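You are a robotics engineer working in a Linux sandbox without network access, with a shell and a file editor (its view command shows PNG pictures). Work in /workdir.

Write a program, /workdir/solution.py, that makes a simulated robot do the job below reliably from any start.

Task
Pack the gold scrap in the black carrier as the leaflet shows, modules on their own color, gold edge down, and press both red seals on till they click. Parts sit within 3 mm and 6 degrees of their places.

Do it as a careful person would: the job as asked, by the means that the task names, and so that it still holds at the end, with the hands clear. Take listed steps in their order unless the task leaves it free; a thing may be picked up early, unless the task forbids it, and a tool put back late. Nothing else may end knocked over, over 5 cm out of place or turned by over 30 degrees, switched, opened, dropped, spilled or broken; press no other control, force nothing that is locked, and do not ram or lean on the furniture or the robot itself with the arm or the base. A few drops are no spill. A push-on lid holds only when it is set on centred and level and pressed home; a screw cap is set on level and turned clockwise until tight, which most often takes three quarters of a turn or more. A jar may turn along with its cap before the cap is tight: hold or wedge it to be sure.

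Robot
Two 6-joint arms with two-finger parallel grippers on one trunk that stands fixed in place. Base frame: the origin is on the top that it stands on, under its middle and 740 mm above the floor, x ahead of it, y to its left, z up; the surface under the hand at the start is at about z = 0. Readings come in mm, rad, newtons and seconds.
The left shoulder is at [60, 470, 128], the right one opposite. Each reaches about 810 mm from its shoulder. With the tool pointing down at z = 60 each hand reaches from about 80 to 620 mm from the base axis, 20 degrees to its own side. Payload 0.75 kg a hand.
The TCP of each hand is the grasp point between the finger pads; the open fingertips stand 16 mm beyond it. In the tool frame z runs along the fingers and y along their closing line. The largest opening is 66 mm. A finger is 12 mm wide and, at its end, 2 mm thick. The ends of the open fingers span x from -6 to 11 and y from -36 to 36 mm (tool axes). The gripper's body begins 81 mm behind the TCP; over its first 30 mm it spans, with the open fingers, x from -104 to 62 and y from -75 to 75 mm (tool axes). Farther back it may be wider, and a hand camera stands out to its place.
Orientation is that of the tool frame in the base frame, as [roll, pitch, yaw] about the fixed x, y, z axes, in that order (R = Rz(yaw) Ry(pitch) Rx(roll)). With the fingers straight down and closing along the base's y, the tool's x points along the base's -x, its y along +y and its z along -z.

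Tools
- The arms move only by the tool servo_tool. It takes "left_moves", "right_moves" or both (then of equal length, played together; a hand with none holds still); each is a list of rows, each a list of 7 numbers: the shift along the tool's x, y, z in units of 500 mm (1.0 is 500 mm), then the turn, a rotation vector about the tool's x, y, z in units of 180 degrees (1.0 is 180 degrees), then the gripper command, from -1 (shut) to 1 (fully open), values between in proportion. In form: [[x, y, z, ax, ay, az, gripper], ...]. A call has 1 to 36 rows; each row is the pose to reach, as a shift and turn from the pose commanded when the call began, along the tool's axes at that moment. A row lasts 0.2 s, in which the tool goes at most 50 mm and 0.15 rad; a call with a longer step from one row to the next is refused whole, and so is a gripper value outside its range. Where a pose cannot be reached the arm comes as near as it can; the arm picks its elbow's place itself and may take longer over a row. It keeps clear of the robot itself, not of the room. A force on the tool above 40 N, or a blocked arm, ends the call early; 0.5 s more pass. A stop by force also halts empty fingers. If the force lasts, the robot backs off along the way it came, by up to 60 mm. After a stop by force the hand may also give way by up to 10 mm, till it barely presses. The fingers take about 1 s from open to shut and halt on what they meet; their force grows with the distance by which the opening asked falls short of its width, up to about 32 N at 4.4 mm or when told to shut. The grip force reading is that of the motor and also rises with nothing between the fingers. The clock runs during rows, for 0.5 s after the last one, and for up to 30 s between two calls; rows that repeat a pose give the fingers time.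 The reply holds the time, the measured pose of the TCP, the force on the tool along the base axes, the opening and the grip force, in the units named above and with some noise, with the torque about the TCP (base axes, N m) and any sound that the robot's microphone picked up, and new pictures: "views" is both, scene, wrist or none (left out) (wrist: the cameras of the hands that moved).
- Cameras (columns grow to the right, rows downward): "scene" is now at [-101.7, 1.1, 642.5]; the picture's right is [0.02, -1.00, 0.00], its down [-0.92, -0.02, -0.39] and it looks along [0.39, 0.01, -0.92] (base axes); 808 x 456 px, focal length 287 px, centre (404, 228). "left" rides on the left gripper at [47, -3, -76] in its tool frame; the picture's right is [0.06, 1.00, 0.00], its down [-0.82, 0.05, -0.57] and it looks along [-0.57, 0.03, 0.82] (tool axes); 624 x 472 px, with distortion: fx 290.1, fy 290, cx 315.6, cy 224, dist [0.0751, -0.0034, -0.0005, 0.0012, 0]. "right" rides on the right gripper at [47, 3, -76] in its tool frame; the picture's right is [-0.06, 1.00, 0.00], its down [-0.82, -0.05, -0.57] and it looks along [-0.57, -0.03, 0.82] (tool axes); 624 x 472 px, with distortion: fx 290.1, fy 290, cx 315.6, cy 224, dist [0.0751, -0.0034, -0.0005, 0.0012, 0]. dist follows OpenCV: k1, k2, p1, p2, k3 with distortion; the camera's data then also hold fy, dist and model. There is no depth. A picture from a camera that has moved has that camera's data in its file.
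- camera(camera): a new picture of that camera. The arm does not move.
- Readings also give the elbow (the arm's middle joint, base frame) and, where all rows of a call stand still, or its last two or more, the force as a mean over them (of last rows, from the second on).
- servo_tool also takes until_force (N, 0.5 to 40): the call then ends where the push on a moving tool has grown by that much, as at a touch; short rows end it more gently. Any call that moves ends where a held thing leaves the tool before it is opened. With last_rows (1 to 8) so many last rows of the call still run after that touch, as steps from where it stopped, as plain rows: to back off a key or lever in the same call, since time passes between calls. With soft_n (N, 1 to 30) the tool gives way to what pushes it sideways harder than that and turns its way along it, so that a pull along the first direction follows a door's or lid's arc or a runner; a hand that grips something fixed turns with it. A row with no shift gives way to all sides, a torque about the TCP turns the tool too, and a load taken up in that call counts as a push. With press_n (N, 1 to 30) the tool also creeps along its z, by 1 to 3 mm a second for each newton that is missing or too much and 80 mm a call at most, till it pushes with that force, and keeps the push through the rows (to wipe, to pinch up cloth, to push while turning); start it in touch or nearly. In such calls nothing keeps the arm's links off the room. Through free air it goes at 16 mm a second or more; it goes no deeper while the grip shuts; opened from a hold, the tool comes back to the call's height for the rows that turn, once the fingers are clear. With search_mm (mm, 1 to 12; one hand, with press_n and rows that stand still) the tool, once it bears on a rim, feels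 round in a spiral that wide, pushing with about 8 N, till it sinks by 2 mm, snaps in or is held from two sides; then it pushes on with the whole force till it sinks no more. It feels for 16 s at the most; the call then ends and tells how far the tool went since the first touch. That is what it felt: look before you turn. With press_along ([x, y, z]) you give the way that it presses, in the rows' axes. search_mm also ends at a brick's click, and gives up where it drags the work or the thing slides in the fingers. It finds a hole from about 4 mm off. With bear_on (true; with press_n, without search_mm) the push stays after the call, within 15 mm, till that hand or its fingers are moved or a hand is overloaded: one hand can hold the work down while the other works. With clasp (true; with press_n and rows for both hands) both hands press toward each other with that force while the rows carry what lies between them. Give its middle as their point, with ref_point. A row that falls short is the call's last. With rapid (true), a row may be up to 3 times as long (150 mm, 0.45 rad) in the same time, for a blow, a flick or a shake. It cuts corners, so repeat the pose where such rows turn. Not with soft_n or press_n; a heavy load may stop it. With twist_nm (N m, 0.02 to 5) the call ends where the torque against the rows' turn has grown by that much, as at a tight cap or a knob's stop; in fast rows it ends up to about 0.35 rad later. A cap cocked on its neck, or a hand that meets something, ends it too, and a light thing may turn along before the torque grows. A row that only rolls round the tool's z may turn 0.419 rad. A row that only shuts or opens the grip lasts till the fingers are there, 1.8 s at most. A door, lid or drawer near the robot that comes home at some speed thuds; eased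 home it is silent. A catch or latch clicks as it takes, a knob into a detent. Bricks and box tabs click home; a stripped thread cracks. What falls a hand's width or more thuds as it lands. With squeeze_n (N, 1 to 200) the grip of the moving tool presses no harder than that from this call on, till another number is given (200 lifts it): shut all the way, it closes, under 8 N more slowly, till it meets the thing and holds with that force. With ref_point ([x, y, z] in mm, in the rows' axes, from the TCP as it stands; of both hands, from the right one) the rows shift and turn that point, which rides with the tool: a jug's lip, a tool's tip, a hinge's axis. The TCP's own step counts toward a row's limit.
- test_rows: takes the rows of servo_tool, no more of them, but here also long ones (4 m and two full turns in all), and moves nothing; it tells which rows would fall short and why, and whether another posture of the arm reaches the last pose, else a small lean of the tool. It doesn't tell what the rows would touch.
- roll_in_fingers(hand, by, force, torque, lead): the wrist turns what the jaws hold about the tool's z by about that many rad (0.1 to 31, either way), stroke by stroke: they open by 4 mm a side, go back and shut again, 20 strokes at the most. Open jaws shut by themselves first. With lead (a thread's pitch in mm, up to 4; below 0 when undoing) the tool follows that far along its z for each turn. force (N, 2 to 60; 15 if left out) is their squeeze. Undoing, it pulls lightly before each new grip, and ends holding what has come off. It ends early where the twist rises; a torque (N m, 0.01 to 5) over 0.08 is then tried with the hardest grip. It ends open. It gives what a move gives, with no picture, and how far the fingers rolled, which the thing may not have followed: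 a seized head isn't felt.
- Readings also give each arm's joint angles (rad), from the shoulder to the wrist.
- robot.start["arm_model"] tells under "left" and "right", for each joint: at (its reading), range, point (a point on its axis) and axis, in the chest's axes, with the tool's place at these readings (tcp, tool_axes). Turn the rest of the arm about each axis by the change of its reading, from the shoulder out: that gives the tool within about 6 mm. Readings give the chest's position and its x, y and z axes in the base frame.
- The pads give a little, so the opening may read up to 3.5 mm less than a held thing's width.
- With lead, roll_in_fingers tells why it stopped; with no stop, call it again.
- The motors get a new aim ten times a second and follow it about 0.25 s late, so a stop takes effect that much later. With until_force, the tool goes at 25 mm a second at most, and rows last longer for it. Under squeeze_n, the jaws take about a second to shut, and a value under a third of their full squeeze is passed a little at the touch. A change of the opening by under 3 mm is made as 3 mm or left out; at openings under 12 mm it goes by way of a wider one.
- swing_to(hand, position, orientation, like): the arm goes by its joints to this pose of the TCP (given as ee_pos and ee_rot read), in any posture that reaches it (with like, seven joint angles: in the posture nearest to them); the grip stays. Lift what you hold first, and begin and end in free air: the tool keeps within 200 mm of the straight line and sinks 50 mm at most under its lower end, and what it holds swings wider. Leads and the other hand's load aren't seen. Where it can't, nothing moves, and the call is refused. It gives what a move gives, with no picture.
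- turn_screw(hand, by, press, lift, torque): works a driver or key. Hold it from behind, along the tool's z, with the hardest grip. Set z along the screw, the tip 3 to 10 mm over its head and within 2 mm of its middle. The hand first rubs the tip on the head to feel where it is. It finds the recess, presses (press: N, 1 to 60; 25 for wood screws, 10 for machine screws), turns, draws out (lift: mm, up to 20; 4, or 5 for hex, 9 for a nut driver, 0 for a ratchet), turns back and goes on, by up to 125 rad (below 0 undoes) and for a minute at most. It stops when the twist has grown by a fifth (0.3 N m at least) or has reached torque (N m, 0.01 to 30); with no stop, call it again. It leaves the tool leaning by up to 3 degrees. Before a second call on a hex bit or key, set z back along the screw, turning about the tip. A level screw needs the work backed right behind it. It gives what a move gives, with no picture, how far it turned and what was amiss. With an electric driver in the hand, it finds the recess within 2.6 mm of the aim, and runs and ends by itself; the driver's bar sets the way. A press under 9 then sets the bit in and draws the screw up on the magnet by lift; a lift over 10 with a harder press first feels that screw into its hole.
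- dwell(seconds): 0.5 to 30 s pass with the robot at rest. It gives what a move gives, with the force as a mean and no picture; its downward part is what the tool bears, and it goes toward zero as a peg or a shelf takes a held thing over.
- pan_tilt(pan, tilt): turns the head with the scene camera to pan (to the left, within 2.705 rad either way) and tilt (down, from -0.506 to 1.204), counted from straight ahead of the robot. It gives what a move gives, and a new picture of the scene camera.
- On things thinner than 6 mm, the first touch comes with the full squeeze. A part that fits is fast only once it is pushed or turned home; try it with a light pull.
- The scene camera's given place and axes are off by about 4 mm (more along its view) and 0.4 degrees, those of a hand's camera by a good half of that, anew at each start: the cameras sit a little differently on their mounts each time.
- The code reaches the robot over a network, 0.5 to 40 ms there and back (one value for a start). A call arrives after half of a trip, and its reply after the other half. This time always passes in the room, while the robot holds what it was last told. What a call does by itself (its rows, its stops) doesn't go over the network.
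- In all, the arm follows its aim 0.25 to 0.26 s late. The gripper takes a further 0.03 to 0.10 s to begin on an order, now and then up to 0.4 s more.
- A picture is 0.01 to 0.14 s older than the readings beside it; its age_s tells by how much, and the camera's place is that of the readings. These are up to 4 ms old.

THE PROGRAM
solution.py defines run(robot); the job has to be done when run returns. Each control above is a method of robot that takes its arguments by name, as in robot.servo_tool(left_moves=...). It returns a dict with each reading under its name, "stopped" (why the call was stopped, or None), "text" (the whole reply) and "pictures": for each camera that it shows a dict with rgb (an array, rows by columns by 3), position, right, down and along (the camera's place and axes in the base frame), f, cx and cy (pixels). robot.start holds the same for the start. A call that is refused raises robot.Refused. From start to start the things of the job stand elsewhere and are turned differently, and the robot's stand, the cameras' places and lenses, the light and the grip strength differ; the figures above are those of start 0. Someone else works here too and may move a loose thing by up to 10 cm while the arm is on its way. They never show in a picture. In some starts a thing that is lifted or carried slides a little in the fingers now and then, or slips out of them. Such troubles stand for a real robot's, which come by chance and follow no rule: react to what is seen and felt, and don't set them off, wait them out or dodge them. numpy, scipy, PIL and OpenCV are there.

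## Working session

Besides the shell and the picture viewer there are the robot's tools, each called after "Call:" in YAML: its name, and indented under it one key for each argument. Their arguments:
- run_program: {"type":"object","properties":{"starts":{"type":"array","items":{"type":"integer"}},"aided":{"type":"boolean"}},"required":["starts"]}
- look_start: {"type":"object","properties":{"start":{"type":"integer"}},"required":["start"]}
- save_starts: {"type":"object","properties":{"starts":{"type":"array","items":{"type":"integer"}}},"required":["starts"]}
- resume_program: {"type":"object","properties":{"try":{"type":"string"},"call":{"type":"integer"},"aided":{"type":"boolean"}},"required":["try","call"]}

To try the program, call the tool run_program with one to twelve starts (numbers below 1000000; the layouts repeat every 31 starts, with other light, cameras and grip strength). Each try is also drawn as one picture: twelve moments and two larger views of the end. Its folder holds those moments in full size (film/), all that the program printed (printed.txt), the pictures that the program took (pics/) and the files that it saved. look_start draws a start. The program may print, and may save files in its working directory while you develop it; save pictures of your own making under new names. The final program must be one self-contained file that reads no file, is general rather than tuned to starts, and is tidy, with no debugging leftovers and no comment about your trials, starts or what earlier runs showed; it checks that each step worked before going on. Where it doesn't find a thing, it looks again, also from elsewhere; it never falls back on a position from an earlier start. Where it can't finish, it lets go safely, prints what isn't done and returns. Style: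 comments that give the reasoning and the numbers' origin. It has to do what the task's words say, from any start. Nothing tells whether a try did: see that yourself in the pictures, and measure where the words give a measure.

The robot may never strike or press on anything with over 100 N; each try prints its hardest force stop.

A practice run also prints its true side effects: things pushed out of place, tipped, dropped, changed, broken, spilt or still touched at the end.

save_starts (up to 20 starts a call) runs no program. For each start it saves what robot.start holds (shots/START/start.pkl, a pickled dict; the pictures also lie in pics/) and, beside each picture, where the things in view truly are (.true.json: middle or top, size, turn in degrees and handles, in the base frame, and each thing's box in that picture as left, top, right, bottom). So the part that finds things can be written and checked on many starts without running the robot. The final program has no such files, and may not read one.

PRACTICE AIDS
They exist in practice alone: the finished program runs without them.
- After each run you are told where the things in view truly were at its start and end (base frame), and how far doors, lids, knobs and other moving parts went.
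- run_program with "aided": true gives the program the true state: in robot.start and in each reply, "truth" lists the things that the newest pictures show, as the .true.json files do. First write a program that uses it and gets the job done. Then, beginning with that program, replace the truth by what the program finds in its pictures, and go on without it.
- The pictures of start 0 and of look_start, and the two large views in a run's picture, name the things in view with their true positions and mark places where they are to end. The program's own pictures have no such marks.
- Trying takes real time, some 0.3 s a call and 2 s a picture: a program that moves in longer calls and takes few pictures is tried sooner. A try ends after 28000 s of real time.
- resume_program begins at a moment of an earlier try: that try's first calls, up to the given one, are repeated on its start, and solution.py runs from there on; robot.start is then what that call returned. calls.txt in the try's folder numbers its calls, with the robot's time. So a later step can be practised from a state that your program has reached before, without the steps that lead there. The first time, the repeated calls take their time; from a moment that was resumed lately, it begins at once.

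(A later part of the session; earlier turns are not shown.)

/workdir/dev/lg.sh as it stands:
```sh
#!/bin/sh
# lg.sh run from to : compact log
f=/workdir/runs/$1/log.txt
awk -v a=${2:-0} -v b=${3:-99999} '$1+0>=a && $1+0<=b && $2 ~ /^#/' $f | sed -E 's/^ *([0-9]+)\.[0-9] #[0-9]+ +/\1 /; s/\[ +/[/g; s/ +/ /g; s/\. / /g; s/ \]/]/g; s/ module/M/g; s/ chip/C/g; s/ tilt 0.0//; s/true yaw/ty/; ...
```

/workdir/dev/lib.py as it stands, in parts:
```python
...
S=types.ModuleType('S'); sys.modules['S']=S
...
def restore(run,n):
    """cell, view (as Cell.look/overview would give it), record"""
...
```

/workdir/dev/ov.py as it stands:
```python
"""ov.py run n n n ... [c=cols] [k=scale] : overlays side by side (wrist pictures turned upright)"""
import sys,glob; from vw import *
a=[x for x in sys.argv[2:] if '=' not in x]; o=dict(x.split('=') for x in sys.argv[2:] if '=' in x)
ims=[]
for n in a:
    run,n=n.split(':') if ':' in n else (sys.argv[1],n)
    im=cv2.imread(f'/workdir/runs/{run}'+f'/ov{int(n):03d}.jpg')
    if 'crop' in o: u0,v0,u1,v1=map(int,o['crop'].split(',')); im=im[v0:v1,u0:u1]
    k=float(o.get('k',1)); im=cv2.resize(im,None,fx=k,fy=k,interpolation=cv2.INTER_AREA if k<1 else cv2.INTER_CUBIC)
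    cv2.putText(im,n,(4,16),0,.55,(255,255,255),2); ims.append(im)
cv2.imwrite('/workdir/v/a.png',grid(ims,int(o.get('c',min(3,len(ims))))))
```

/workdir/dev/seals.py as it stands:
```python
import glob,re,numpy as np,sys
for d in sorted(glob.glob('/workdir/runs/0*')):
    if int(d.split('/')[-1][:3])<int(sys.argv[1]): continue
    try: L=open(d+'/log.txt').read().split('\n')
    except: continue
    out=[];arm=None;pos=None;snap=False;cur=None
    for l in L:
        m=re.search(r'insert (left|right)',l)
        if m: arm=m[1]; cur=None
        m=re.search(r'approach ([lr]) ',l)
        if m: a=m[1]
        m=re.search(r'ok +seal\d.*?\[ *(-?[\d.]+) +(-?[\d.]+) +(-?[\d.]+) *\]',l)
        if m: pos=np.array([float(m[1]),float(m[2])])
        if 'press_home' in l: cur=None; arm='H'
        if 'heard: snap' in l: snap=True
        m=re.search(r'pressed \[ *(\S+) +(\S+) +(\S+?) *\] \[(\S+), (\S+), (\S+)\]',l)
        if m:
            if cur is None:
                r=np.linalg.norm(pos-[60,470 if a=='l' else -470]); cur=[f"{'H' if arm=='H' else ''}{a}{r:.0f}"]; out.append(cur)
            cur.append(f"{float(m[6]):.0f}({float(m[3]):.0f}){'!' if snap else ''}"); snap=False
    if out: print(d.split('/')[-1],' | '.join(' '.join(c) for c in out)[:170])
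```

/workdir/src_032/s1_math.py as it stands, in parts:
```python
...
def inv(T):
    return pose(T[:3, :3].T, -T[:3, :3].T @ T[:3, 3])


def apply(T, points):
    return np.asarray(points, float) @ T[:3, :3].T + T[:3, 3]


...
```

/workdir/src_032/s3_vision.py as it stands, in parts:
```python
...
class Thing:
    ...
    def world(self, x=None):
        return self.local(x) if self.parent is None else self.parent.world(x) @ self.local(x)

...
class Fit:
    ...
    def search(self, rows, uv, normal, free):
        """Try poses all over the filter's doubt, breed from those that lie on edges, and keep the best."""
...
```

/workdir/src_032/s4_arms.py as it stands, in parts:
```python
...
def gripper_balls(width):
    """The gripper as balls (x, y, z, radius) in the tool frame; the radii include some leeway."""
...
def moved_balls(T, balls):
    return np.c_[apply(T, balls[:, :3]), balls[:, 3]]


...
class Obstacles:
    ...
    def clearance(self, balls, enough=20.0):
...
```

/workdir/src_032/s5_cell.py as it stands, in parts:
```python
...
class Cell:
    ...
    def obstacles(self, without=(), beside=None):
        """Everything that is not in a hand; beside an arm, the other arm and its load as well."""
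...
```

View /workdir/v/a.png

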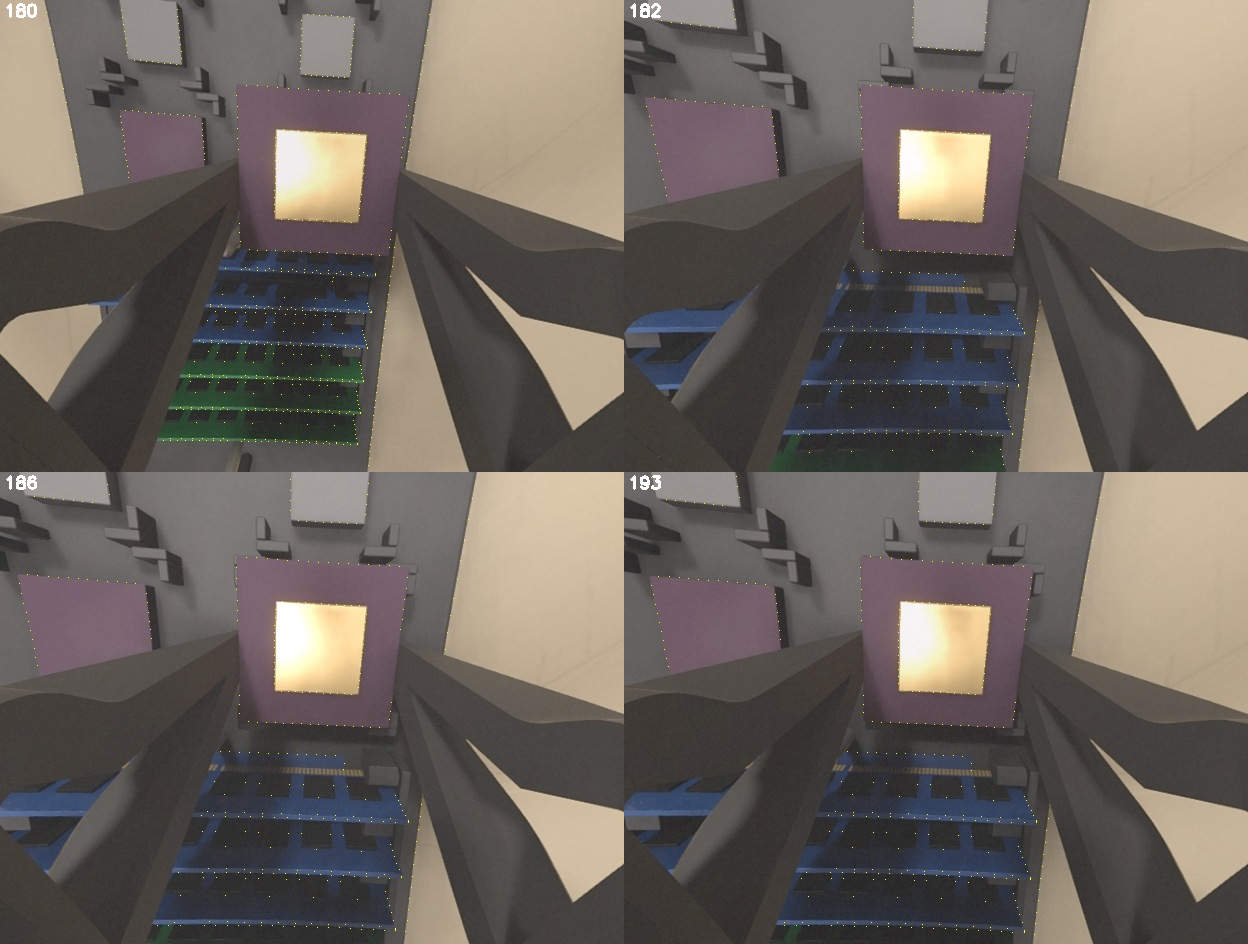

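```bash
cd /workdir/dev && cat > t31.py <<'E'
from lib import *
c,v,d=restore('033_start125',186); arm=c.arms[0]; t=arm.held
ob=c.obstacles(without=[t])
def dense(width):
    b=[]
    for h in np.arange(0,77,1.):
        half,thick=min(5+.4*h,29),min(2+.435*h,26)
        b+=[(3+x,s*(width/2+y),16-h,0) for s in(-1,1) for x in np.linspace(-half,half,25) for y in np.linspace(0,thick,14)]
    return np.array(b)
for n in (182,183,184,185,186,190,191,192,193):
    c,v,d=restore('033_start125',n); arm=c.arms[0]; t=arm.held; ob=c.obstacles(without=[t])
    T=arm.world(); B=S.moved_balls(T,dense(arm.width))
    post=S.apply(c.carrier.world(),[13,0,52]); p=S.apply(S.inv(T),post)
    h=16-p[2]
    print(n,'sparse',round(ob.clearance(S.moved_balls(T,S.gripper_balls(arm.width))),1),'dense',round(ob.clearance(B),1),'post top in tool: x-3',(p[0]-3).round(1),'y from pad',(abs(p[1])-arm.width/2).round(1),'h',h.round(1),'half',(5+.4*h).round(1),'thick',(2+.435*h).round(1))
E
python3 t31.py; W=200 ./lg.sh 033_start139 960 1130 | grep -v -E '  look|carrier0' | head -80
```

```text
182 sparse 1.8 dense -0.2 post top in tool: x-3 -22.7 y from pad 13.5 h 40.0 half 21.0 thick 19.4
183 sparse 3.1 dense -1.8 post top in tool: x-3 -22.6 y from pad 12.1 h 45.9 half 23.4 thick 22.0
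184 sparse 2.8 dense -1.9 post top in tool: x-3 -22.3 y from pad 10.6 h 45.0 half 23.0 thick 21.6
185 sparse 2.8 dense -2.0 post top in tool: x-3 -22.3 y from pad 12.4 h 45.2 half 23.1 thick 21.7
186 sparse 2.0 dense -1.7 post top in tool: x-3 -22.3 y from pad 13.2 h 44.9 half 22.9 thick 21.5
190 sparse 3.4 dense -2.0 post top in tool: x-3 -22.4 y from pad 11.8 h 45.2 half 23.1 thick 21.6
191 sparse 2.5 dense -1.9 post top in tool: x-3 -22.5 y from pad 12.8 h 45.3 half 23.1 thick 21.7
192 sparse 2.0 dense -1.8 post top in tool: x-3 -22.2 y from pad 13.2 h 44.9 half 23.0 thick 21.5
193 sparse 3.1 dense -2.0 post top in tool: x-3 -21.9 y from pad 12.2 h 44.6 half 22.8 thick 21.4
960 look 229 right
960 FOUND seal1 v3 2.7/0.71 2.6/0.70 2.6/0.70 2.6/0.68 2.6/0.68 [487.2 -180.2 -0.1] yaw 94.2 ERR [2.2 6.8 -0.8] ty 66.0 tilt 0
960 plan direct 90 0.2
960 take right seal1 G([0 0 8.] z [0 -0.17 -0.98] x [0 -0.98 0.17]) [0 0 1.]
973 look 230 right
973 ok seal1 28/33e2.5s1.2 28/33e2.5s0.6 [487.4 -180.6 -0.1] yaw 94.4 ERR [2.4 6.4 -0.8] ty 66.0 tilt 0
974 grip r 32 -> 31.9 F 0.1
977 approach r miss [0.26 3.71 4.25 6.98 -4.7 5.09] lead [0 -12 -8 0 0 -0.] q2 1.42
980 approach r miss [0.25 -0.92 0.88 -1.56 -2.25 -4.53] lead [-4 -9 1 -4 -4 3.] q2 1.44
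982 grip r 0 -> 16.6 F 27.1
983 look 231 right
983 ok seal1 20/20e3.4s1.9 20/20e3.4s0.7 [487.2 -184.4 52.1] yaw 94.3 tilt 2.0 nudge [-2.17 -0.13 0.41 -0.02 2.19 -0] ERR [1.9 6.6 -0.6] ty 65.0 tilt 0
983 insert right [-152 0 13.2] yaw 90.0
996 look 232 right
996 ok seal1 16/20e2.6s0.3 18/21e2.5s2.7 [252.6 -225.5 72.9] yaw 172.7 tilt 0.3 nudge [-2.11 -0.14 0.42 -0.03 2.31 -0] ERR [2.5 1.4 -0.8] ty 144.0 tilt 2
998 approach r miss [1.1 -0.26 0.66 4.34 -6.52 -4.8] lead [-4 -7 0 -1 -5 -1.] q2 2.25
998 look 233 right
998 ok seal1 13/20e2.2s0.1 13/20e2.2s0.2 [251.1 -224.5 36.3] yaw 172.6 tilt 0.4 nudge [-2.12 -0.13 0.41 -0.04 2.25 -0] ERR [2 1.4 -1.4] ty 144.0 tilt 2
1002 approach r miss [-0.79 0.63 0.9 -0.29 -1.78 -2.05] lead [-2 -3 -2 1 2 -5.] q2 2.26
1002 look 234 right
1002 ok seal1 14/20e2.5s0.1 20/21e3.1s2.8 [249.3 -223.3 29.6] yaw 172.7 tilt 0.1 nudge [-2.12 -0.13 0.39 -0.04 2.21 -0] ERR [2.3 1.7 -1.1] ty 144.0 tilt 2
1005 approach r miss [0.39 0.08 -0.55 -4.2 3.17 2.62] lead [-5 -1 -2 3 1 -10.] q2 2.26
1005 look 235 right
1005 ok seal1 14/20e2.5s0.0 19/22e2.8s2.6 [250.6 -223.8 28.3] yaw 173.0 tilt 0.3 nudge [-2.11 -0.13 0.37 -0.04 2.19 -0] ERR [2.6 1.3 -1.4] ty 144.0 tilt 2
1008 approach r miss [-1.28 0.25 0.25 2.4 1.17 3.07] lead [-5 -5 0 4 -2 -9.] q2 2.26
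1010 approach r miss [0.97 -0.63 0.33 1.16 -0.55 -4.02] lead [-6 -3 -1 2 -2 -7.] q2 2.26
1013 approach r miss [-0.16 0.18 0.01 -0.58 1.78 -1.72] lead [-4 -3 -1 2 -2 -7.] q2 2.26
1013 look 236 right
1013 ok seal1 14/20e2.5s0.1 20/21e3.1s2.7 [249.9 -223.9 28.6] yaw 172.8 tilt 0.2 nudge [-2.11 -0.13 0.35 -0.04 2.11 -0] ERR [1.9 1.1 -1.1] ty 144.0 tilt 2
1016 approach r miss [0.49 0.16 0.15 -0.88 1.75 -1.76] lead [-4 -3 0 2 -2 -8.] q2 2.26
1016 look 237 right
1016 ok seal1 14/20e2.5s0.1 20/21e3.1s2.7 [250.6 -223.8 28.9] yaw 172.8 tilt 0.1 nudge [-2.1 -0.13 0.33 -0.04 2.12 -0] ERR [2.7 1.2 -1.8] ty 144.0 tilt 2
1019 approach r miss [-1.22 -0.01 0.39 -0.74 1.93 -1.75] lead [-4 -4 1 1 -4 -8.] q2 2.26
1019 look 238 right
1019 ok seal1 14/20e2.5s0.1 28/29e3.0s2.6 [249 -224.2 29.3] yaw 172.8 tilt 0.1 nudge [-2.1 -0.12 0.3 -0.04 2.01 -0] ERR [2 0.8 -1.4] ty 144.0 tilt 2
1021 look 239 right
1021 ok seal1 12/20e1.4s4.0 18/23e1.9s1.7 [248.9 -224 17.7] yaw 173.0 tilt 2.8 nudge [-2.98 -0.11 -0.26 -0.04 -0.95 0] ERR [1.9 1.4 -1] ty 147.0 tilt 7
1021 misfit [0.7 0.1 4.3] z [4.3 4.3 4.3 4.3] F [-1.5, 1.1, 1.6] w 16.5 aim-q [-0.5 -0.9 -0.9]
1022 look 240 right
1022 ok seal1 10/18e1.5s1.6 9/17e0.5s1.5 [248.8 -224.3 13.1] yaw 173.4 tilt 2.0 nudge [-3.34 -0.11 -0.49 -0.03 -2.71 0] ERR [1.8 1 -1.6] ty 147.0 tilt 5
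1022 misfit [0.4 -0.2 -0.2] z [-0.2 -0.2 -0.2 -0.2] F [-2.3, -2.4, 9.5] w 16.5 aim-q [-0.6 -0.2 -0.9]
1024 !! servo_tool None ['heard: snap']
1024 pressed [-2.21 -0.44 -1.2] [-1.4, -1.3, 11.2] 16.5
1024 release right
1026 grip r 32 -> 32.5 F 0.0
1029 grip r 66 -> 66.0 F 0.1
1029 look 241 right
1029 verify seal1 [-152 0 13.2] yaw 90.0 [<<run_path>.View object at 0x7f7323d33ed0>]
1029 ok seal1 36/40e2.5s1.4 [248.9 -225 14.7] yaw 173.0 tilt 5.7 ERR [2.8 1.9 0.9] ty 148.0 tilt 0
1029 misfit [0.1 -1.2 1.4] z [1.4 1.4 1.4 1.4] 
1029 PACK seal0 [152 0 13.2] yaw 0.0
1029 plan direct 65 1.8
1029 take left seal0 G([0 0 10.] z [0.19 -0.46 -0.87] x [0.33 -0.8 0.5]) [0 0 1.]
1036 look 242 left
1036 ok seal0 37/37e3.5s2.5 [475.9 -29.6 -0] yaw -0.4 ERR [-1.1 5.4 -0.7] ty -117.0 tilt 0
1037 grip l 32 -> 31.5 F 0.1
1039 approach l miss [2.09 0.93 2.37 0.88 -2.8 2.38] lead [0 -12 -8 0 0 -0.] q2 1.04
1042 approach l miss [0.12 0.63 0.98 -1.24 2.58 2.97] lead [-3 -11 -2 -4 -6 3.] q2 1.05
1044 grip l 0 -> 16.9 F 26.5
1046 look 243 left
1046 ok seal0 32/32e3.5s1.1 [477.8 -29.8 51.7] yaw -0.5 tilt 0.4 nudge [1.66 0.03 -0.21 0.03 0.4 0.01] ERR [-0.1 5.2 1] ty -118.0 tilt 1
1046 insert left [152 0 13.2] yaw -135.0
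1049 look 244 left
1049 ok seal0 23/25e2.7s0.8 13/15e2.3s0.2 [287.5 76 72.3] yaw -52.2 tilt 0.8 nudge [1.66 0.07 -0.46 0.01 -0.21 0] ERR [-1.6 2.9 1.6] ty -170.0 tilt 1
1052 approach l miss [2.38 -0.68 1.52 -1.61 -5.11 4.2] lead [-4 -10 -3 -3 -7 4.] q2 1.80
1052 look 245 left
1052 ok seal0 23/25e2.8s0.4 24/25e2.9s0.2 [289.8 78 37.2] yaw -51.8 tilt 0.2 nudge [1.71 0.09 -0.57 -0.04 -0.16 -0.01] ERR [-2.2 3 1.5] ty -169.0 tilt 0
1055 approach l miss [-0.24 -0.33 0.96 -1.73 -3.24 2.67] lead [-5 -9 3 -7 -6 8.] q2 1.81
1055 look 246 left
1055 ok seal0 15/21e2.0s0.7 23/25e2.6s0.3 [287.4 78.4 29.5] yaw -51.9 tilt 0.7 nudge [1.58 0.08 -0.66 -0.01 -0.83 -0.01] ERR [-1.7 2.4 1.8] ty -169.0 tilt 0
1057 look 247 left
1057 ok seal0 14/21e1.7s0.4 14/21e1.7s0.1 [286.3 77.8 16.3] yaw -52.3 tilt 0.2 nudge [1.57 0.08 -0.52 -0.02 -0.78 -0.02] ERR [-1.8 2.8 1.5] ty -170.0 tilt 1
1057 misfit [-0.2 -0.4 2.9] z [2.9 2.9 2.9 2.9] F [0.1, 1.5, 3.3] w 16.9 aim-q [-0.1 0.3 -0.1]
1058 look 248 left
1058 ok seal0 12/21e1.2s0.2 13/21e1.5s0.4 [286.4 77.7 16] yaw -52.3 tilt 0.3 nudge [1.58 0.09 -0.51 -0.04 -0.67 -0.02] ERR [-1.6 2.8 1.3] ty -170.0 tilt 1
1058 misfit [-0.2 -0.4 2.6] z [2.6 2.6 2.6 2.6] F [-0.7, 2.0, 6.8] w 16.9 aim-q [0 0.4 -3.6]
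1060 pressed [-1.3 -0.63 0.12] [0.7, 0.3, 11.7] 16.9
1061 pressed [-0.38 0.08 -0.29] [1.6, 0.7, 15.9] 16.9
1062 pressed [0.02 -0.1 -1.59] [1.6, -0.1, 18.9] 16.9
1063 pressed [0.04 0.52 -5.13] [2.3, -1.2, 18.3] 16.9
```

```bash
cd /workdir && python3 - <<'E'
import re,glob,collections
cnt=collections.defaultdict(list)
for d in sorted(glob.glob('runs/028*')+glob.glob('runs/03[23]*')):
    what=None;n=0
    for l in open(d+'/log.txt'):
        m=re.search(r'PACK (\D+)\d',l)
        if m: what=m[1]
        if ' insert ' in l: n=1; t0=l.split()[0]
        if 'approach-try' in l: n+=1
        if n and ('release' in l or 'TROUBLE' in l):
            cnt[what].append(n if 'release' in l else -n)
            if n>3: print(d[5:],t0,what,n,'TROUBLE' in l)
            n=0
for k,v in cnt.items(): print(k,sorted(collections.Counter(v).items()))
E
W=170 dev/lg.sh 033_start139 1060 1130 | grep -v -E '  look|carrier0' | head -40
```

```text
028_start100 582.0 small chip 4 False
028_start106 577.3 large chip 4 False
028_start107 530.3 large chip 6 False
028_start109 536.8 small chip 4 False
028_start110 509.7 large chip 7 False
028_start110 601.9 small chip 5 False
032_start112 864.1 small chip 4 False
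032_start113 727.0 large chip 4 False
032_start113 832.0 small chip 4 False
032_start115 863.8 large chip 4 False
032_start115 922.1 large chip 4 False
032_start115 972.5 small chip 5 False
032_start117 690.1 large chip 5 False
032_start118 476.0 large chip 4 False
032_start118 575.4 small chip 5 False
032_start119 704.2 small chip 5 False
032_start119 759.3 small chip 12 True
032_start120 631.0 large chip 5 False
032_start121 610.1 small chip 4 False
032_start122 554.3 large chip 8 False
032_start123 523.5 large chip 4 False
032_start123 611.7 small chip 4 False
033_start124 570.6 large chip 5 False
033_start124 628.8 large chip 4 False
033_start125 715.2 large chip 5 True
033_start125 762.7 large chip 5 True
033_start139 707.6 large chip 6 False
033_start22 660.8 large chip 7 False
033_start22 733.2 small chip 5 False
033_start26 661.0 large chip 6 False
033_start26 791.7 small chip 12 True
033_start26 868.2 small chip 12 True
033_start49 492.9 large chip 5 False
033_start49 601.8 small chip 4 False
033_start67 729.8 large chip 6 False
033_start67 845.0 small chip 4 False
033_start67 915.2 small chip 7 False
green module [(-1, 11), (1, 108)]
blue module [(-1, 10), (1, 108)]
large chip [(-5, 2), (1, 13), (2, 21), (3, 18), (4, 7), (5, 4), (6, 4), (7, 2), (8, 1)]
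small chip [(-12, 3), (-1, 1), (1, 22), (2, 23), (3, 11), (4, 8), (5, 5), (7, 1)]
bar [(1, 35)]
lid [(-1, 2), (1, 34), (2, 1)]
seal [(-1, 5), (1, 70)]
1060 pressed [-1.3 -0.63 0.12] [0.7, 0.3, 11.7] 16.9
1061 pressed [-0.38 0.08 -0.29] [1.6, 0.7, 15.9] 16.9
1062 pressed [0.02 -0.1 -1.59] [1.6, -0.1, 18.9] 16.9
1063 pressed [0.04 0.52 -5.13] [2.3, -1.2, 18.3] 16.9
1064 pressed [-0.06 0.05 -0.23] [0.2, 1.1, 29.1] 16.9
1065 pressed [0.09 0.03 -0.02] [1.3, 0.4, 31.0] 16.9
1067 !! servo_tool stopped in row 3 (left hand): the force on the tool passed its limit at 40 N (the readings are from after the stop); the commanded pose is now the meas
1067 TROUBLE the left arm was stopped: stopped in row 3 (left hand): the force on the tool passed its limit at 40 N (the readings are from after the stop); the commanded 
1067 regroup
1068 PACK seal0 [152 0 13.2] yaw 0.0
1068 plan direct 1 0.0
1068 insert left [152 0 13.2] yaw -135.0
1071 look 249 left
1071 ok seal0 22/32e1.4s1.8 14/14e2.8s1.7 [288.6 80.1 86.3] yaw -52.2 tilt 3.2 nudge [5.59 0.13 -5.82 -0.02 2.05 -0.02] ERR [-2.3 2.5 1.6] ty -171.0 tilt 2
1074 approach l miss [5.64 -2.88 12.18 -16.6 -23.17 7.48] lead [0 -12 -8 0 0 -0.] q2 1.78
1074 look 250 left
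1074 ok seal0 13/14e1.8s0.3 13/14e1.8s0.2 [293.8 75.8 47.9] yaw -51.6 tilt 1.6 nudge [5.46 0.13 -6.08 -0.02 1.35 -0.01] ERR [-1.4 2.8 1.2] ty -170.0 tilt 3
1077 approach l miss [-0.79 -0.3 0.14 -2.84 -2.18 -7.12] lead [-2 8 7 -9 -1 12.] q2 1.81
1077 look 251 left
1077 ok seal0 16/19e2.8s0.6 14/14e2.8s0.3 [287.2 79.1 28.8] yaw -52.3 tilt 2.6 nudge [4.9 0.15 -6.42 -0.07 -1.33 -0.03] ERR [-1 2.8 2.1] ty -171.0 tilt 2
1078 look 252 left
1078 ok seal0 16/19e2.2s1.0 20/24e2.1s0.4 [286.9 77.8 16.4] yaw -52.0 tilt 0.8 nudge [5.11 0.14 -6.36 -0.1 -0.73 -0.05] ERR [-1 2.9 1.7] ty -171.0 tilt 1
1078 misfit [0 -0.2 3] z [3 3 3 3.] F [0.2, 0.3, 1.9] w 16.9 aim-q [-0.2 0 0.1]
1080 look 253 left
1080 ok seal0 22/24e2.5s1.2 14/18e2.0s0.5 [286.8 77.4 16.2] yaw -51.9 tilt 1.8 nudge [5.33 0.13 -6.21 -0.05 0.22 -0.04] ERR [-1.1 2.6 1.5] ty -171.0 tilt 1
1080 misfit [-0.2 -0.7 2.8] z [2.8 2.8 2.8 2.8] F [-1.6, 1.3, 6.9] w 16.9 aim-q [0 0.2 -3.5]
1081 pressed [-0.98 -0.84 -0.15] [-0.6, 2.0, 12.6] 16.9
1082 pressed [-0.33 0.12 -0.13] [1.2, 1.3, 17.8] 16.9
1083 pressed [-0.05 0.04 -0.03] [0.5, 1.6, 20.8] 16.9
1084 pressed [0.08 -0.06 -0.14] [1.4, 2.9, 25.8] 16.9
1086 pressed [-0.03 0.13 -0.12] [-0.4, 1.7, 29.3] 16.9
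1087 pressed [0.06 -0.14 0.25] [0.9, 0.5, 30.0] 16.9
1088 pressed [-0.06 0.05 -0.03] [0.5, 2.9, 36.5] 16.9
1088 release left
1090 grip l 32 -> 31.6 F 0.0
1093 grip l 66 -> 65.8 F 0.0
1093 look 254 left
1093 verify seal0 [152 0 13.2] yaw -135.0 [<<run_path>.View object at 0x7f7320f85770>]
1093 ok seal0 29/34e2.5s0.8 [286.6 77.8 15] yaw -51.9 tilt 0.8 ERR [-1.3 2.7 0.3] ty -169.0 tilt 0
1093 misfit [-0.6 -0.2 1.6] z [1.6 1.6 1.6 1.6] 
```

```bash
cd /workdir && W=170 dev/lg.sh 032_start119 755 875 | grep -E 'take|insert|misfit|TROUBLE|release|approach [lr]' | head -70
```

```text
755 approach r miss [-0.07 -1.25 -0.91 -3.04 -1.88 2.66] lead [-4 -4 -2 -1 -2 -4.] q2 2.05
759 insert right [99 38 13.4] yaw 0.0
774 approach r miss [-1.1 -0.2 -1.52 -1.14 4.48 -2.38] lead [-4 -4 -4 2 1 -3.] q2 1.64
777 approach r miss [0.66 1.25 0.15 -3.42 -1.35 3.34] lead [-4 -6 -6 -2 2 -4.] q2 1.63
780 approach r miss [-0.65 0.87 0.02 1.97 -1.26 1.17] lead [-5 -9 -1 -1 -2 -3.] q2 1.65
784 approach r miss [-0.66 0.27 0.73 2.05 1.85 -5.82] lead [-6 -10 0 0 0 -4.] q2 1.66
787 approach r miss [0.55 -0.87 0.05 -0.87 -0.55 -0.8] lead [-6 -9 -1 -1 -1 -6.] q2 1.66
788 misfit [-0.2 0.9 4.7] z [4.7 4.8 4.8 4.7] F [0.8, -1.7, 12.7] w 33.8 aim-q [0.3 0.3 -5.6]
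788 approach r miss [-0.18 0.94 0 0 0 1.32] lead [-6 -8 -1 -1 -1 -6.] q2 1.67
793 misfit [0.6 -1.4 5.5] z [5.4 5.6 5.6 5.5] F [-1.0, -2.5, 15.0] w 33.8 aim-q [-0.4 2.5 -6.3]
793 approach r miss [0.59 -1.37 0 0 0 -2.14] lead [-6 -9 0 -1 -1 -6.] q2 1.69
798 misfit [-0.4 1 5] z [4.8 5 5.1 5] F [-1.3, -3.0, 15.1] w 33.8 aim-q [0.5 -0.2 -6]
798 approach r miss [-0.41 0.97 0 0 0 -3.3] lead [-5 -8 -2 -1 0 -6.] q2 1.68
803 misfit [-0.4 0 5.7] z [5.6 5.8 5.8 5.7] F [-3.2, -2.8, 12.8] w 33.8 aim-q [0.5 0.7 -6.8]
803 approach r miss [-0.43 0 0 0 0 1.4] lead [-6 -9 0 -1 -1 -8.] q2 1.69
808 misfit [0.6 -2.2 5.7] z [5.6 5.8 5.9 5.7] F [-1.1, -3.7, 15.3] w 33.8 aim-q [-0.6 2.7 -6.4]
808 approach r miss [0.62 -2.23 0 0 0 1.56] lead [-6 -9 -1 -1 -1 -8.] q2 1.70
813 misfit [-0.9 0 5.7] z [5.6 5.7 5.8 5.7] F [-1.1, -3.5, 15.0] w 33.8 aim-q [1.1 0.1 -6.7]
813 approach r miss [-0.85 0.03 0 0 0 0.93] lead [-5 -6 -5 -1 1 -5.] q2 1.69
818 misfit [-0.1 1.7 5.1] z [4.9 5.1 5.2 5] F [-1.9, -1.3, 10.5] w 33.8 aim-q [0 -1.1 -6.1]
818 approach r miss [-0.03 1.67 0 0 0 2.1] lead [-6 -6 -6 -1 1 -6.] q2 1.68
823 misfit [-0.5 -1.4 5.8] z [5.6 5.7 6 5.9] F [-2.7, -5.2, 16.8] w 33.8 aim-q [0.6 1.7 -6.5]
823 approach r miss [-0.48 -1.41 0 0 0 1.18] lead [-6 -8 -2 -1 0 -6.] q2 1.70
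828 misfit [-0.8 2.7 5.1] z [5 5.2 5.2 4.9] F [-2.8, -3.3, 15.5] w 33.8 aim-q [0.9 -2.4 -9.7]
828 approach r miss [-0.74 2.68 0 0 0 6.01] lead [-6 -6 -6 -1 1 -5.] q2 1.69
833 misfit [1.5 -1.2 4.9] z [4.7 4.9 5.1 4.9] F [-0.2, -1.7, 13.1] w 33.8 aim-q [-1.5 1.6 -5.6]
833 approach r miss [1.53 -1.22 0 0 0 -4.41] lead [-8 -9 0 -1 -1 -4.] q2 1.71
838 misfit [0.2 -0.5 4.9] z [4.7 4.9 5 4.9] F [-2.2, -1.4, 11.8] w 33.8 aim-q [-0.2 0.8 -5.9]
838 approach r miss [0.19 -0.45 0 0 0 -3.66] lead [-6 -8 -2 -1 -1 -4.] q2 1.71
843 misfit [-0.6 -0.7 4] z [4 4.1 4.1 3.9] F [-0.7, -1.3, 11.8] w 33.8 aim-q [0.8 0.5 -4.9]
843 approach r miss [-0.57 -0.7 0 0 0 -2.84] lead [-6 -8 -2 -1 0 -5.] q2 1.72
844 TROUBLE the smallC does not go down into its place
846 insert right [99 38 13.4] yaw 180.0
857 approach r miss [-2.35 2.47 4.24 8.97 -4.21 1.73] lead [0 -12 -8 0 0 -0.] q2 1.45
860 approach r miss [0.9 1.27 -1.27 -0.07 -1.18 0.65] lead [-7 -5 -5 0 -1 -5.] q2 1.47
863 approach r miss [0.2 -0.32 0.82 4 -0.27 0.34] lead [-7 -8 -1 1 -1 -5.] q2 1.48
864 misfit [-0.4 0.5 0.2] z [0.2 0.2 0.2 0.2] F [0.5, 0.1, 7.6] w 33.8 aim-q [0.3 -0.7 -1]
864 release right
870 misfit [-0.4 0.7 0.1] z [-0.3 0.2 0.4 -0.1] 
870 take left bar0 G([0 0 4.] z [0 0 -1.] x [1 0 -0.]) [0 0 1.]
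```

```bash
cd /workdir && W=170 dev/lg.sh 032_start119 745 845 | grep -E 'take|look|smallC' | tail -32 | cut -c1-170; W=170 dev/lg.sh 033_start26 780 960 | grep -E 'take|insert|misfit|TROUBLE|release|set_down' | cut -c1-110; W=170 dev/lg.sh 033_start139 1093 1130 | grep -E 'press|heard'; python3 dev/seals.py 29 | head -3;  python3 dev/seals.py 33
```

```text
777 ok smallC1 47/64e2.7s1.0 48/64e2.8s0.5 [232.6 -62 22.9] yaw -92.0 nudge [1.53 -0.06 -0.41 -0.13 0.29 0.16] ERR [-0.4 3 -1.1] ty -2.0 tilt 1
780 look 146 right
780 ok smallC1 49/64e3.0s0.6 53/64e3.2s0.3 [230.8 -63.8 23.2] yaw -92.0 tilt 0.2 nudge [1.62 -0.05 -0.51 -0.17 0.26 0.17] ERR [-0.2 3.2 -0.8] ty -2.0 tilt 1
784 look 147 right
784 ok smallC1 46/64e2.8s0.3 47/64e3.0s0.3 [230.8 -65 23.8] yaw -92.4 tilt 0.1 nudge [1.62 -0.04 -0.55 -0.2 0.24 0.18] ERR [-0.2 4 -1.2] ty -3.0 tilt 1
787 look 148 right
787 ok smallC1 50/64e3.0s0.3 50/64e3.0s0.3 [232.1 -66.3 23.2] yaw -92.1 tilt 0.1 nudge [1.63 -0.03 -0.57 -0.24 0.22 0.18] ERR [-0.9 3.7 -0.8] ty -2.0 tilt 1
788 look 149 right
788 ok smallC1 47/64e2.7s0.5 46/64e2.6s0.2 [232.3 -66 18.3] yaw -92.1 tilt 0.2 nudge [1.59 -0.03 -0.61 -0.27 0.04 0.18] ERR [-0.7 4 -0.7] ty -2.0 tilt 1
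793 look 150 right
793 ok smallC1 49/64e3.0s0.4 47/64e2.8s0.2 [232.8 -69.6 19] yaw -92.3 tilt 0.2 nudge [1.55 -0.03 -0.58 -0.29 -0.11 0.17] ERR [-1.2 3.4 -1] ty -2.0 tilt 1
798 look 151 right
798 ok smallC1 48/64e2.9s0.2 48/64e2.8s0.1 [231.8 -68.1 18.5] yaw -92.3 tilt 0.2 nudge [1.54 -0.03 -0.59 -0.3 -0.18 0.17] ERR [-1.3 1.9 -0.5] ty -2.0 tilt 0
803 look 152 right
803 ok smallC1 46/64e2.8s0.3 45/64e2.7s0.2 [231.6 -69.8 19.3] yaw -92.1 tilt 0.2 nudge [1.53 -0.03 -0.59 -0.33 -0.3 0.17] ERR [-1.4 2.2 -0.7] ty -2.0 tilt 1
808 look 153 right
808 ok smallC1 48/64e2.9s0.1 48/64e2.9s0.1 [232.7 -72.5 19.2] yaw -92.0 tilt 0.3 nudge [1.51 -0.03 -0.58 -0.35 -0.35 0.16] ERR [-1.3 1.4 -0.8] ty -2.0 tilt 0
813 look 154 right
813 ok smallC1 47/64e2.7s0.2 46/64e2.6s0.1 [231 -70.4 19.2] yaw -92.0 tilt 0.2 nudge [1.51 -0.03 -0.6 -0.36 -0.4 0.16] ERR [-2 1.6 -0.8] ty -2.0 tilt 0
818 look 155 right
818 ok smallC1 46/64e2.8s0.2 45/64e2.6s0.2 [231.9 -69.2 18.6] yaw -91.9 tilt 0.3 nudge [1.51 -0.02 -0.59 -0.38 -0.49 0.15] ERR [-1.1 0.8 -0.4] ty -2.0 tilt 0
823 look 156 right
823 ok smallC1 47/64e2.9s0.2 47/64e2.9s0.2 [231.4 -72.4 19.3] yaw -91.9 tilt 0.4 nudge [1.5 -0.02 -0.56 -0.4 -0.52 0.15] ERR [-1.6 0.5 -0.7] ty -2.0 tilt 0
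828 look 157 right
828 ok smallC1 23/66e-0.1s5.4 51/66e3.1s1.0 [231.1 -68.3 18.6] yaw -91.7 tilt 0.4 nudge [1.44 -0.06 3.16 -0.41 -1.45 0.09] ERR [-1.9 0.7 -0.4] ty -2.0 tilt 0
833 look 158 right
833 ok smallC1 52/66e3.2s0.7 52/66e3.0s0.2 [233.5 -72.5 18.4] yaw -92.3 tilt 0.3 nudge [1.33 -0.05 3.1 -0.44 -1.75 0.09] ERR [-1.5 0.5 -0.6] ty -2.0 tilt 0
838 look 159 right
838 ok smallC1 52/66e3.3s0.4 52/66e3.2s0.3 [232.3 -71.8 18.4] yaw -92.2 tilt 0.3 nudge [1.32 -0.04 3.07 -0.48 -1.9 0.09] ERR [-1.7 0.2 -0.6] ty -2.0 tilt 1
843 look 160 right
843 ok smallC1 40/66e2.3s1.3 48/66e2.8s0.7 [231.4 -71.9 17.5] yaw -92.2 tilt 0.2 nudge [1.1 -0.04 3.02 -0.5 -2.4 0.1] ERR [-1.6 1.1 -0.5] ty -2.0 tilt 4
844 TROUBLE the smallC does not go down into its place
791 insert right [99 38 13.4] yaw -90.0
811 misfit [0.7 -0.5 4.2] z [4.2 4.2 4.2 4.2] F [-0.7, -2.3, 11.8] w 33.8 aim-q [-0.5 0.9 -4.9]
816 misfit [0.6 -0.6 4.2] z [4.1 4.3 4.3 4.1] F [-0.4, -2.1, 11.0] w 33.8 aim-q [-0.8 1.3 -5.1]
821 misfit [1.1 0.6 4] z [4 4.1 4.1 3.9] F [-1.0, -1.0, 11.9] w 33.8 aim-q [-1.3 -0.2 -4.8]
826 misfit [-0.5 0.7 4.4] z [4.4 4.5 4.4 4.3] F [-1.3, -0.8, 12.2] w 33.8 aim-q [0.4 -0.2 -5.5]
831 misfit [0.3 -0.7 4.3] z [4.2 4.3 4.3 4.2] F [-0.9, -2.4, 9.8] w 33.8 aim-q [-0.1 0.9 -5.1]
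835 misfit [-0.3 -0.1 4.5] z [4.6 4.5 4.4 4.5] F [-1.1, -2.4, 13.6] w 33.8 aim-q [0 0.5 -5.4]
840 misfit [0.4 -0.2 4.3] z [4.3 4.3 4.3 4.3] F [0.3, -1.8, 11.1] w 33.8 aim-q [-0.2 0.3 -5.3]
845 misfit [-0.1 0.8 4.2] z [4.2 4.3 4.3 4.2] F [-3.1, -1.6, 11.6] w 33.8 aim-q [0.2 -0.8 -5.1]
850 misfit [-0.2 0.1 3.9] z [3.7 4 4 3.7] F [-1.2, -2.5, 11.8] w 33.8 aim-q [0 0 -4.7]
855 misfit [0.9 -0.2 4.1] z [4 4.1 4.1 4.1] F [-1.8, -1.7, 12.2] w 33.8 aim-q [-1 0.2 -5.1]
860 misfit [0 0.7 4.1] z [4.1 4 4.1 4.2] F [-1.2, -1.0, 10.1] w 33.8 aim-q [0.2 -0.3 -5.1]
865 misfit [0.4 -0.2 4.1] z [4.1 4.1 4.1 4.1] F [-1.1, -1.1, 12.2] w 33.8 aim-q [-0.3 0.4 -5]
866 TROUBLE the smallC does not go down into its place
868 insert right [99 38 13.4] yaw -90.0
880 misfit [0.5 1.1 4.4] z [4.6 4.3 4.3 4.6] F [-1.6, -2.5, 13.0] w 33.8 aim-q [-0.7 -0.2 -5.5]
885 misfit [2.4 0.9 4.7] z [4.7 4.5 4.6 4.9] F [-1.4, -1.0, 9.2] w 33.8 aim-q [-2.1 -0.5 -5.5]
890 misfit [-0.2 -1.4 4.4] z [4.4 4.3 4.4 4.5] F [-1.7, -2.4, 11.6] w 33.8 aim-q [0 1.6 -5.2]
895 misfit [0 -0.5 4.4] z [4.4 4.3 4.4 4.5] F [-2.0, -1.2, 11.3] w 33.8 aim-q [0.2 0.5 -5.4]
900 misfit [0.4 -0.2 4.4] z [4.4 4.3 4.5 4.6] F [-1.1, -2.0, 11.4] w 33.8 aim-q [-0.4 0.5 -5.3]
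905 misfit [-0.7 0.3 4.5] z [4.6 4.3 4.5 4.7] F [-0.7, -1.9, 9.5] w 33.8 aim-q [0.6 0 -5.6]
909 misfit [0.8 -0.7 4.5] z [4.5 4.4 4.5 4.7] F [-1.1, -2.4, 11.2] w 33.8 aim-q [-0.8 0.7 -5.4]
914 misfit [0.9 0.5 4.7] z [4.7 4.5 4.6 4.9] F [-1.2, -1.8, 10.5] w 33.8 aim-q [-0.6 0.1 -5.4]
919 misfit [0.4 -0.4 4.5] z [4.5 4.4 4.5 4.6] F [-0.8, -1.7, 13.3] w 33.8 aim-q [-0.2 0.5 -5.4]
924 misfit [-1.5 0.5 4.6] z [4.7 4.4 4.6 4.8] F [-3.2, -2.7, 14.2] w 33.8 aim-q [1.3 -0.5 -5.7]
929 misfit [0.6 -0.2 4.4] z [4.4 4.3 4.4 4.5] F [-1.1, -2.5, 11.5] w 33.8 aim-q [-0.6 0.5 -5.2]
934 misfit [-0.8 0.2 4.7] z [4.7 4.5 4.6 4.8] F [-1.3, -2.3, 9.3] w 33.8 aim-q [0.8 -0.1 -5.5]
935 TROUBLE the smallC does not go down into its place
937 insert right [99 38 13.4] yaw 90.0
953 misfit [-1.9 -0.9 4.8] z [4.7 4.8 4.9 4.8] F [-0.9, -0.3, 14.1] w 33.8 aim-q [1.8 1 -5.9]
958 misfit [0.9 -0.5 0] z [0 0.1 0.1 -0] F [0.3, 1.1, 0.2] w 33.8 aim-q [-0.7 0.4 -1.3]
958 release right
1093 press_home seal0
1105 pressed [-0.2 0.07 -0.27] [0.6, -0.1, 14.4] 0.0
1106 pressed [-0.19 0.08 -0.09] [2.0, -1.0, 17.6] 0.0
1108 pressed [0.65 1.05 -0.74] [1.2, 1.0, 21.9] 0.0
1109 pressed [0.01 -0.13 -0.07] [0.7, -0.2, 26.8] 0.0
1110 !! servo_tool None ['heard: snap']
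1110 pressed [-0.88 -0.67 -0.22] [2.1, -1.2, 31.8] 0.0
030_start107 Hl342 14(-1) 20(-1)! | r425 10(-2)!
031_start105 Hr327 15(-0) 18(-1)! | l412 13(-1)!
032_start112 l296 12(-1) 15(-0) 20(-0) 18(-1)! | r439 7(-1)!
033_start124 l471 13(-1)! | r347 13(-0) 17(-0) 17(-2)!
033_start126 l451 13(-0) 16(-0) 18(-1)! | r348 14(-0) 17(-1)!
033_start127 l432 15(0) 19(-0) 19(-1)! | r351 15(-0) 17(-1)!
033_start128 l323 17(-0) 19(-0) 20(-0) 21(-1) 22(-5) 33(-0) | Hl322 15(-0) 16(-0) 23(-0) 28(-0) 31(-0)! | r376 14(0) 17(-0) 20(-0) 22(-1)!
033_start129 l239 14(-1) 14(-1) 13(-0) 13(-2) 14(-3) 21(-1) 25(-1)! | r449 14(-1)!
033_start130 l253 14(-0) 15(-0) 16(-1)! | l419 12(-1)!
033_start139 r310 11(-1)! | l453 12(0) 16(-0) 19(-2) 18(-5) 29(-0) 31(-0) | l453 13(-0) 18(-0) 21(-0) 26(-0) 29(-0) 30(0) 36(-0) | Hl453 14(-0) 18(-0) 22(-1) 27(-0) 32(-0)!
033_start22 l355 10(-2)! | r377 14(0) 18(-0) 25(-1)!
033_start26 l321 15(0) 17(-0) 19(-1)! | r378 13(-1) 17(-0) 20(-1)!
033_start49 l443 11(-0) 15(-0) 18(-1)! | r334 13(-0) 16(-0)!
033_start67 l237 10(-1)! | r449 12(0) 15(-1)!
```

```bash
cd /workdir && W=170 dev/lg.sh 033_start26 775 866 | grep -E 'take|insert|look|ok smallC' | head -5;  W=170 dev/lg.sh 033_start26 830 866 | grep -E 'look|ok smallC|carrier0' | head -9; W=170 dev/lg.sh 032_start119 740 760 | grep -E 'take'; W=170 dev/lg.sh 033_start26 950 960 | grep -E 'look|ok smallC|carrier0'
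```

```text
776 look 142 right
776 ok smallC0 78/80e5.1s0.6 [158.4 -64.8 13.7] yaw 177.3 tilt 0.8 ERR [-1.6 1.2 -0.3] ty 87.0 tilt 0
776 take right smallC1 G([0 0 1.] z [0 0 -1.] x [0 -1 -0.]) [0 0 1.]
781 look 143 right
781 ok smallC1 80/80e5.1s0.8 [380.9 -328 14.5] yaw -90.0 ERR [0.9 2 -1.5] ty -90.0 tilt 0
831 look 154 right
831 ok carrier0 16/24e1.5s0.3 16/24e1.5s0.2 [201.4 30.2 0] yaw -92.4 tilt 0.1 ERR [-0.5 -1.8 0] ty -92.0 tilt 0
831 ok smallC1 40/64e2.7s0.8 46/64e2.9s0.6 [235.6 -71 17.7] yaw 177.6 tilt 0.2 nudge [-0.63 -0.03 -0.65 -0.01 -2.55 -0.14] ERR [0.6 1 -0.3] ty 177.0 tilt 2
835 look 155 right
835 ok carrier0 15/24e1.4s0.3 16/24e1.5s0.2 [201.7 29.9 0] yaw -92.4 tilt 0.1 ERR [-0.2 -2.1 0] ty -92.0 tilt 0
835 ok smallC1 38/64e2.4s0.7 45/64e2.7s0.5 [235.3 -70.7 17.9] yaw 177.6 tilt 0.3 nudge [-0.68 -0.03 -0.61 0 -2.86 -0.13] ERR [0.3 1.3 -1.1] ty 177.0 tilt 2
840 look 156 right
840 ok carrier0 16/24e1.5s0.2 16/24e1.5s0.2 [201.6 29.9 0] yaw -92.4 tilt 0.1 ERR [-0.4 -2.1 0] ty -92.0 tilt 0
840 ok smallC1 38/64e2.3s1.0 46/64e2.8s0.6 [235.8 -70.8 17.7] yaw 177.7 tilt 0.1 nudge [-0.74 -0.04 -0.66 0 -3.29 -0.13] ERR [0.9 1.2 -1.3] ty 177.0 tilt 2
742 take right smallC1 G([0 0 1.] z [0 0 -1.] x [-1 0 -0.]) [0 0 1.]
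951 look 180 right
951 ok carrier0 38/38e1.7s0.7 [200.7 31.9 0] yaw -92.3 tilt 0.1 ERR [-1.2 -0.1 0] ty -92.0 tilt 0
951 ok smallC1 55/65e3.2s0.5 56/65e3.3s0.3 [233.6 -68.8 23.2] yaw -2.2 tilt 0.1 nudge [-1.01 -0.04 -1.34 -0.39 -10.36 0.13] ERR [-0.4 0.2 -0.8] ty -2.0 tilt 1
953 look 181 right
953 ok carrier0 37/37e1.8s0.2 [200.8 32.1 0] yaw -92.3 tilt 0.1 ERR [-1.1 0.1 0] ty -92.0 tilt 0
953 ok smallC1 50/65e2.9s0.2 49/65e2.8s0.1 [232.9 -69.3 18.2] yaw -2.0 tilt 0.4 nudge [-1.02 -0.04 -1.3 -0.39 -10.34 0.14] ERR [-0.1 0.7 -0.8] ty -2.0 tilt 0
958 look 182 right
958 ok carrier0 33/36e1.1s0.4 34/36e1.6s0.2 [200.6 32.5 0] yaw -92.3 tilt 0.1 ERR [-1.4 0.5 0] ty -92.0 tilt 0
958 ok smallC1 54/65e3.3s0.3 54/65e3.2s0.2 [235.4 -68.4 13.5] yaw -2.6 tilt 0.3 nudge [-1.03 -0.04 -1.25 -0.4 -10.21 0.14] ERR [-0.6 0.5 -0.5] ty -3.0 tilt 0
```

```bash
cd /workdir && python3 dev/ov.py 033_start26 155 170 182 032_start119:152 c=2
```

```text
(no output)
```

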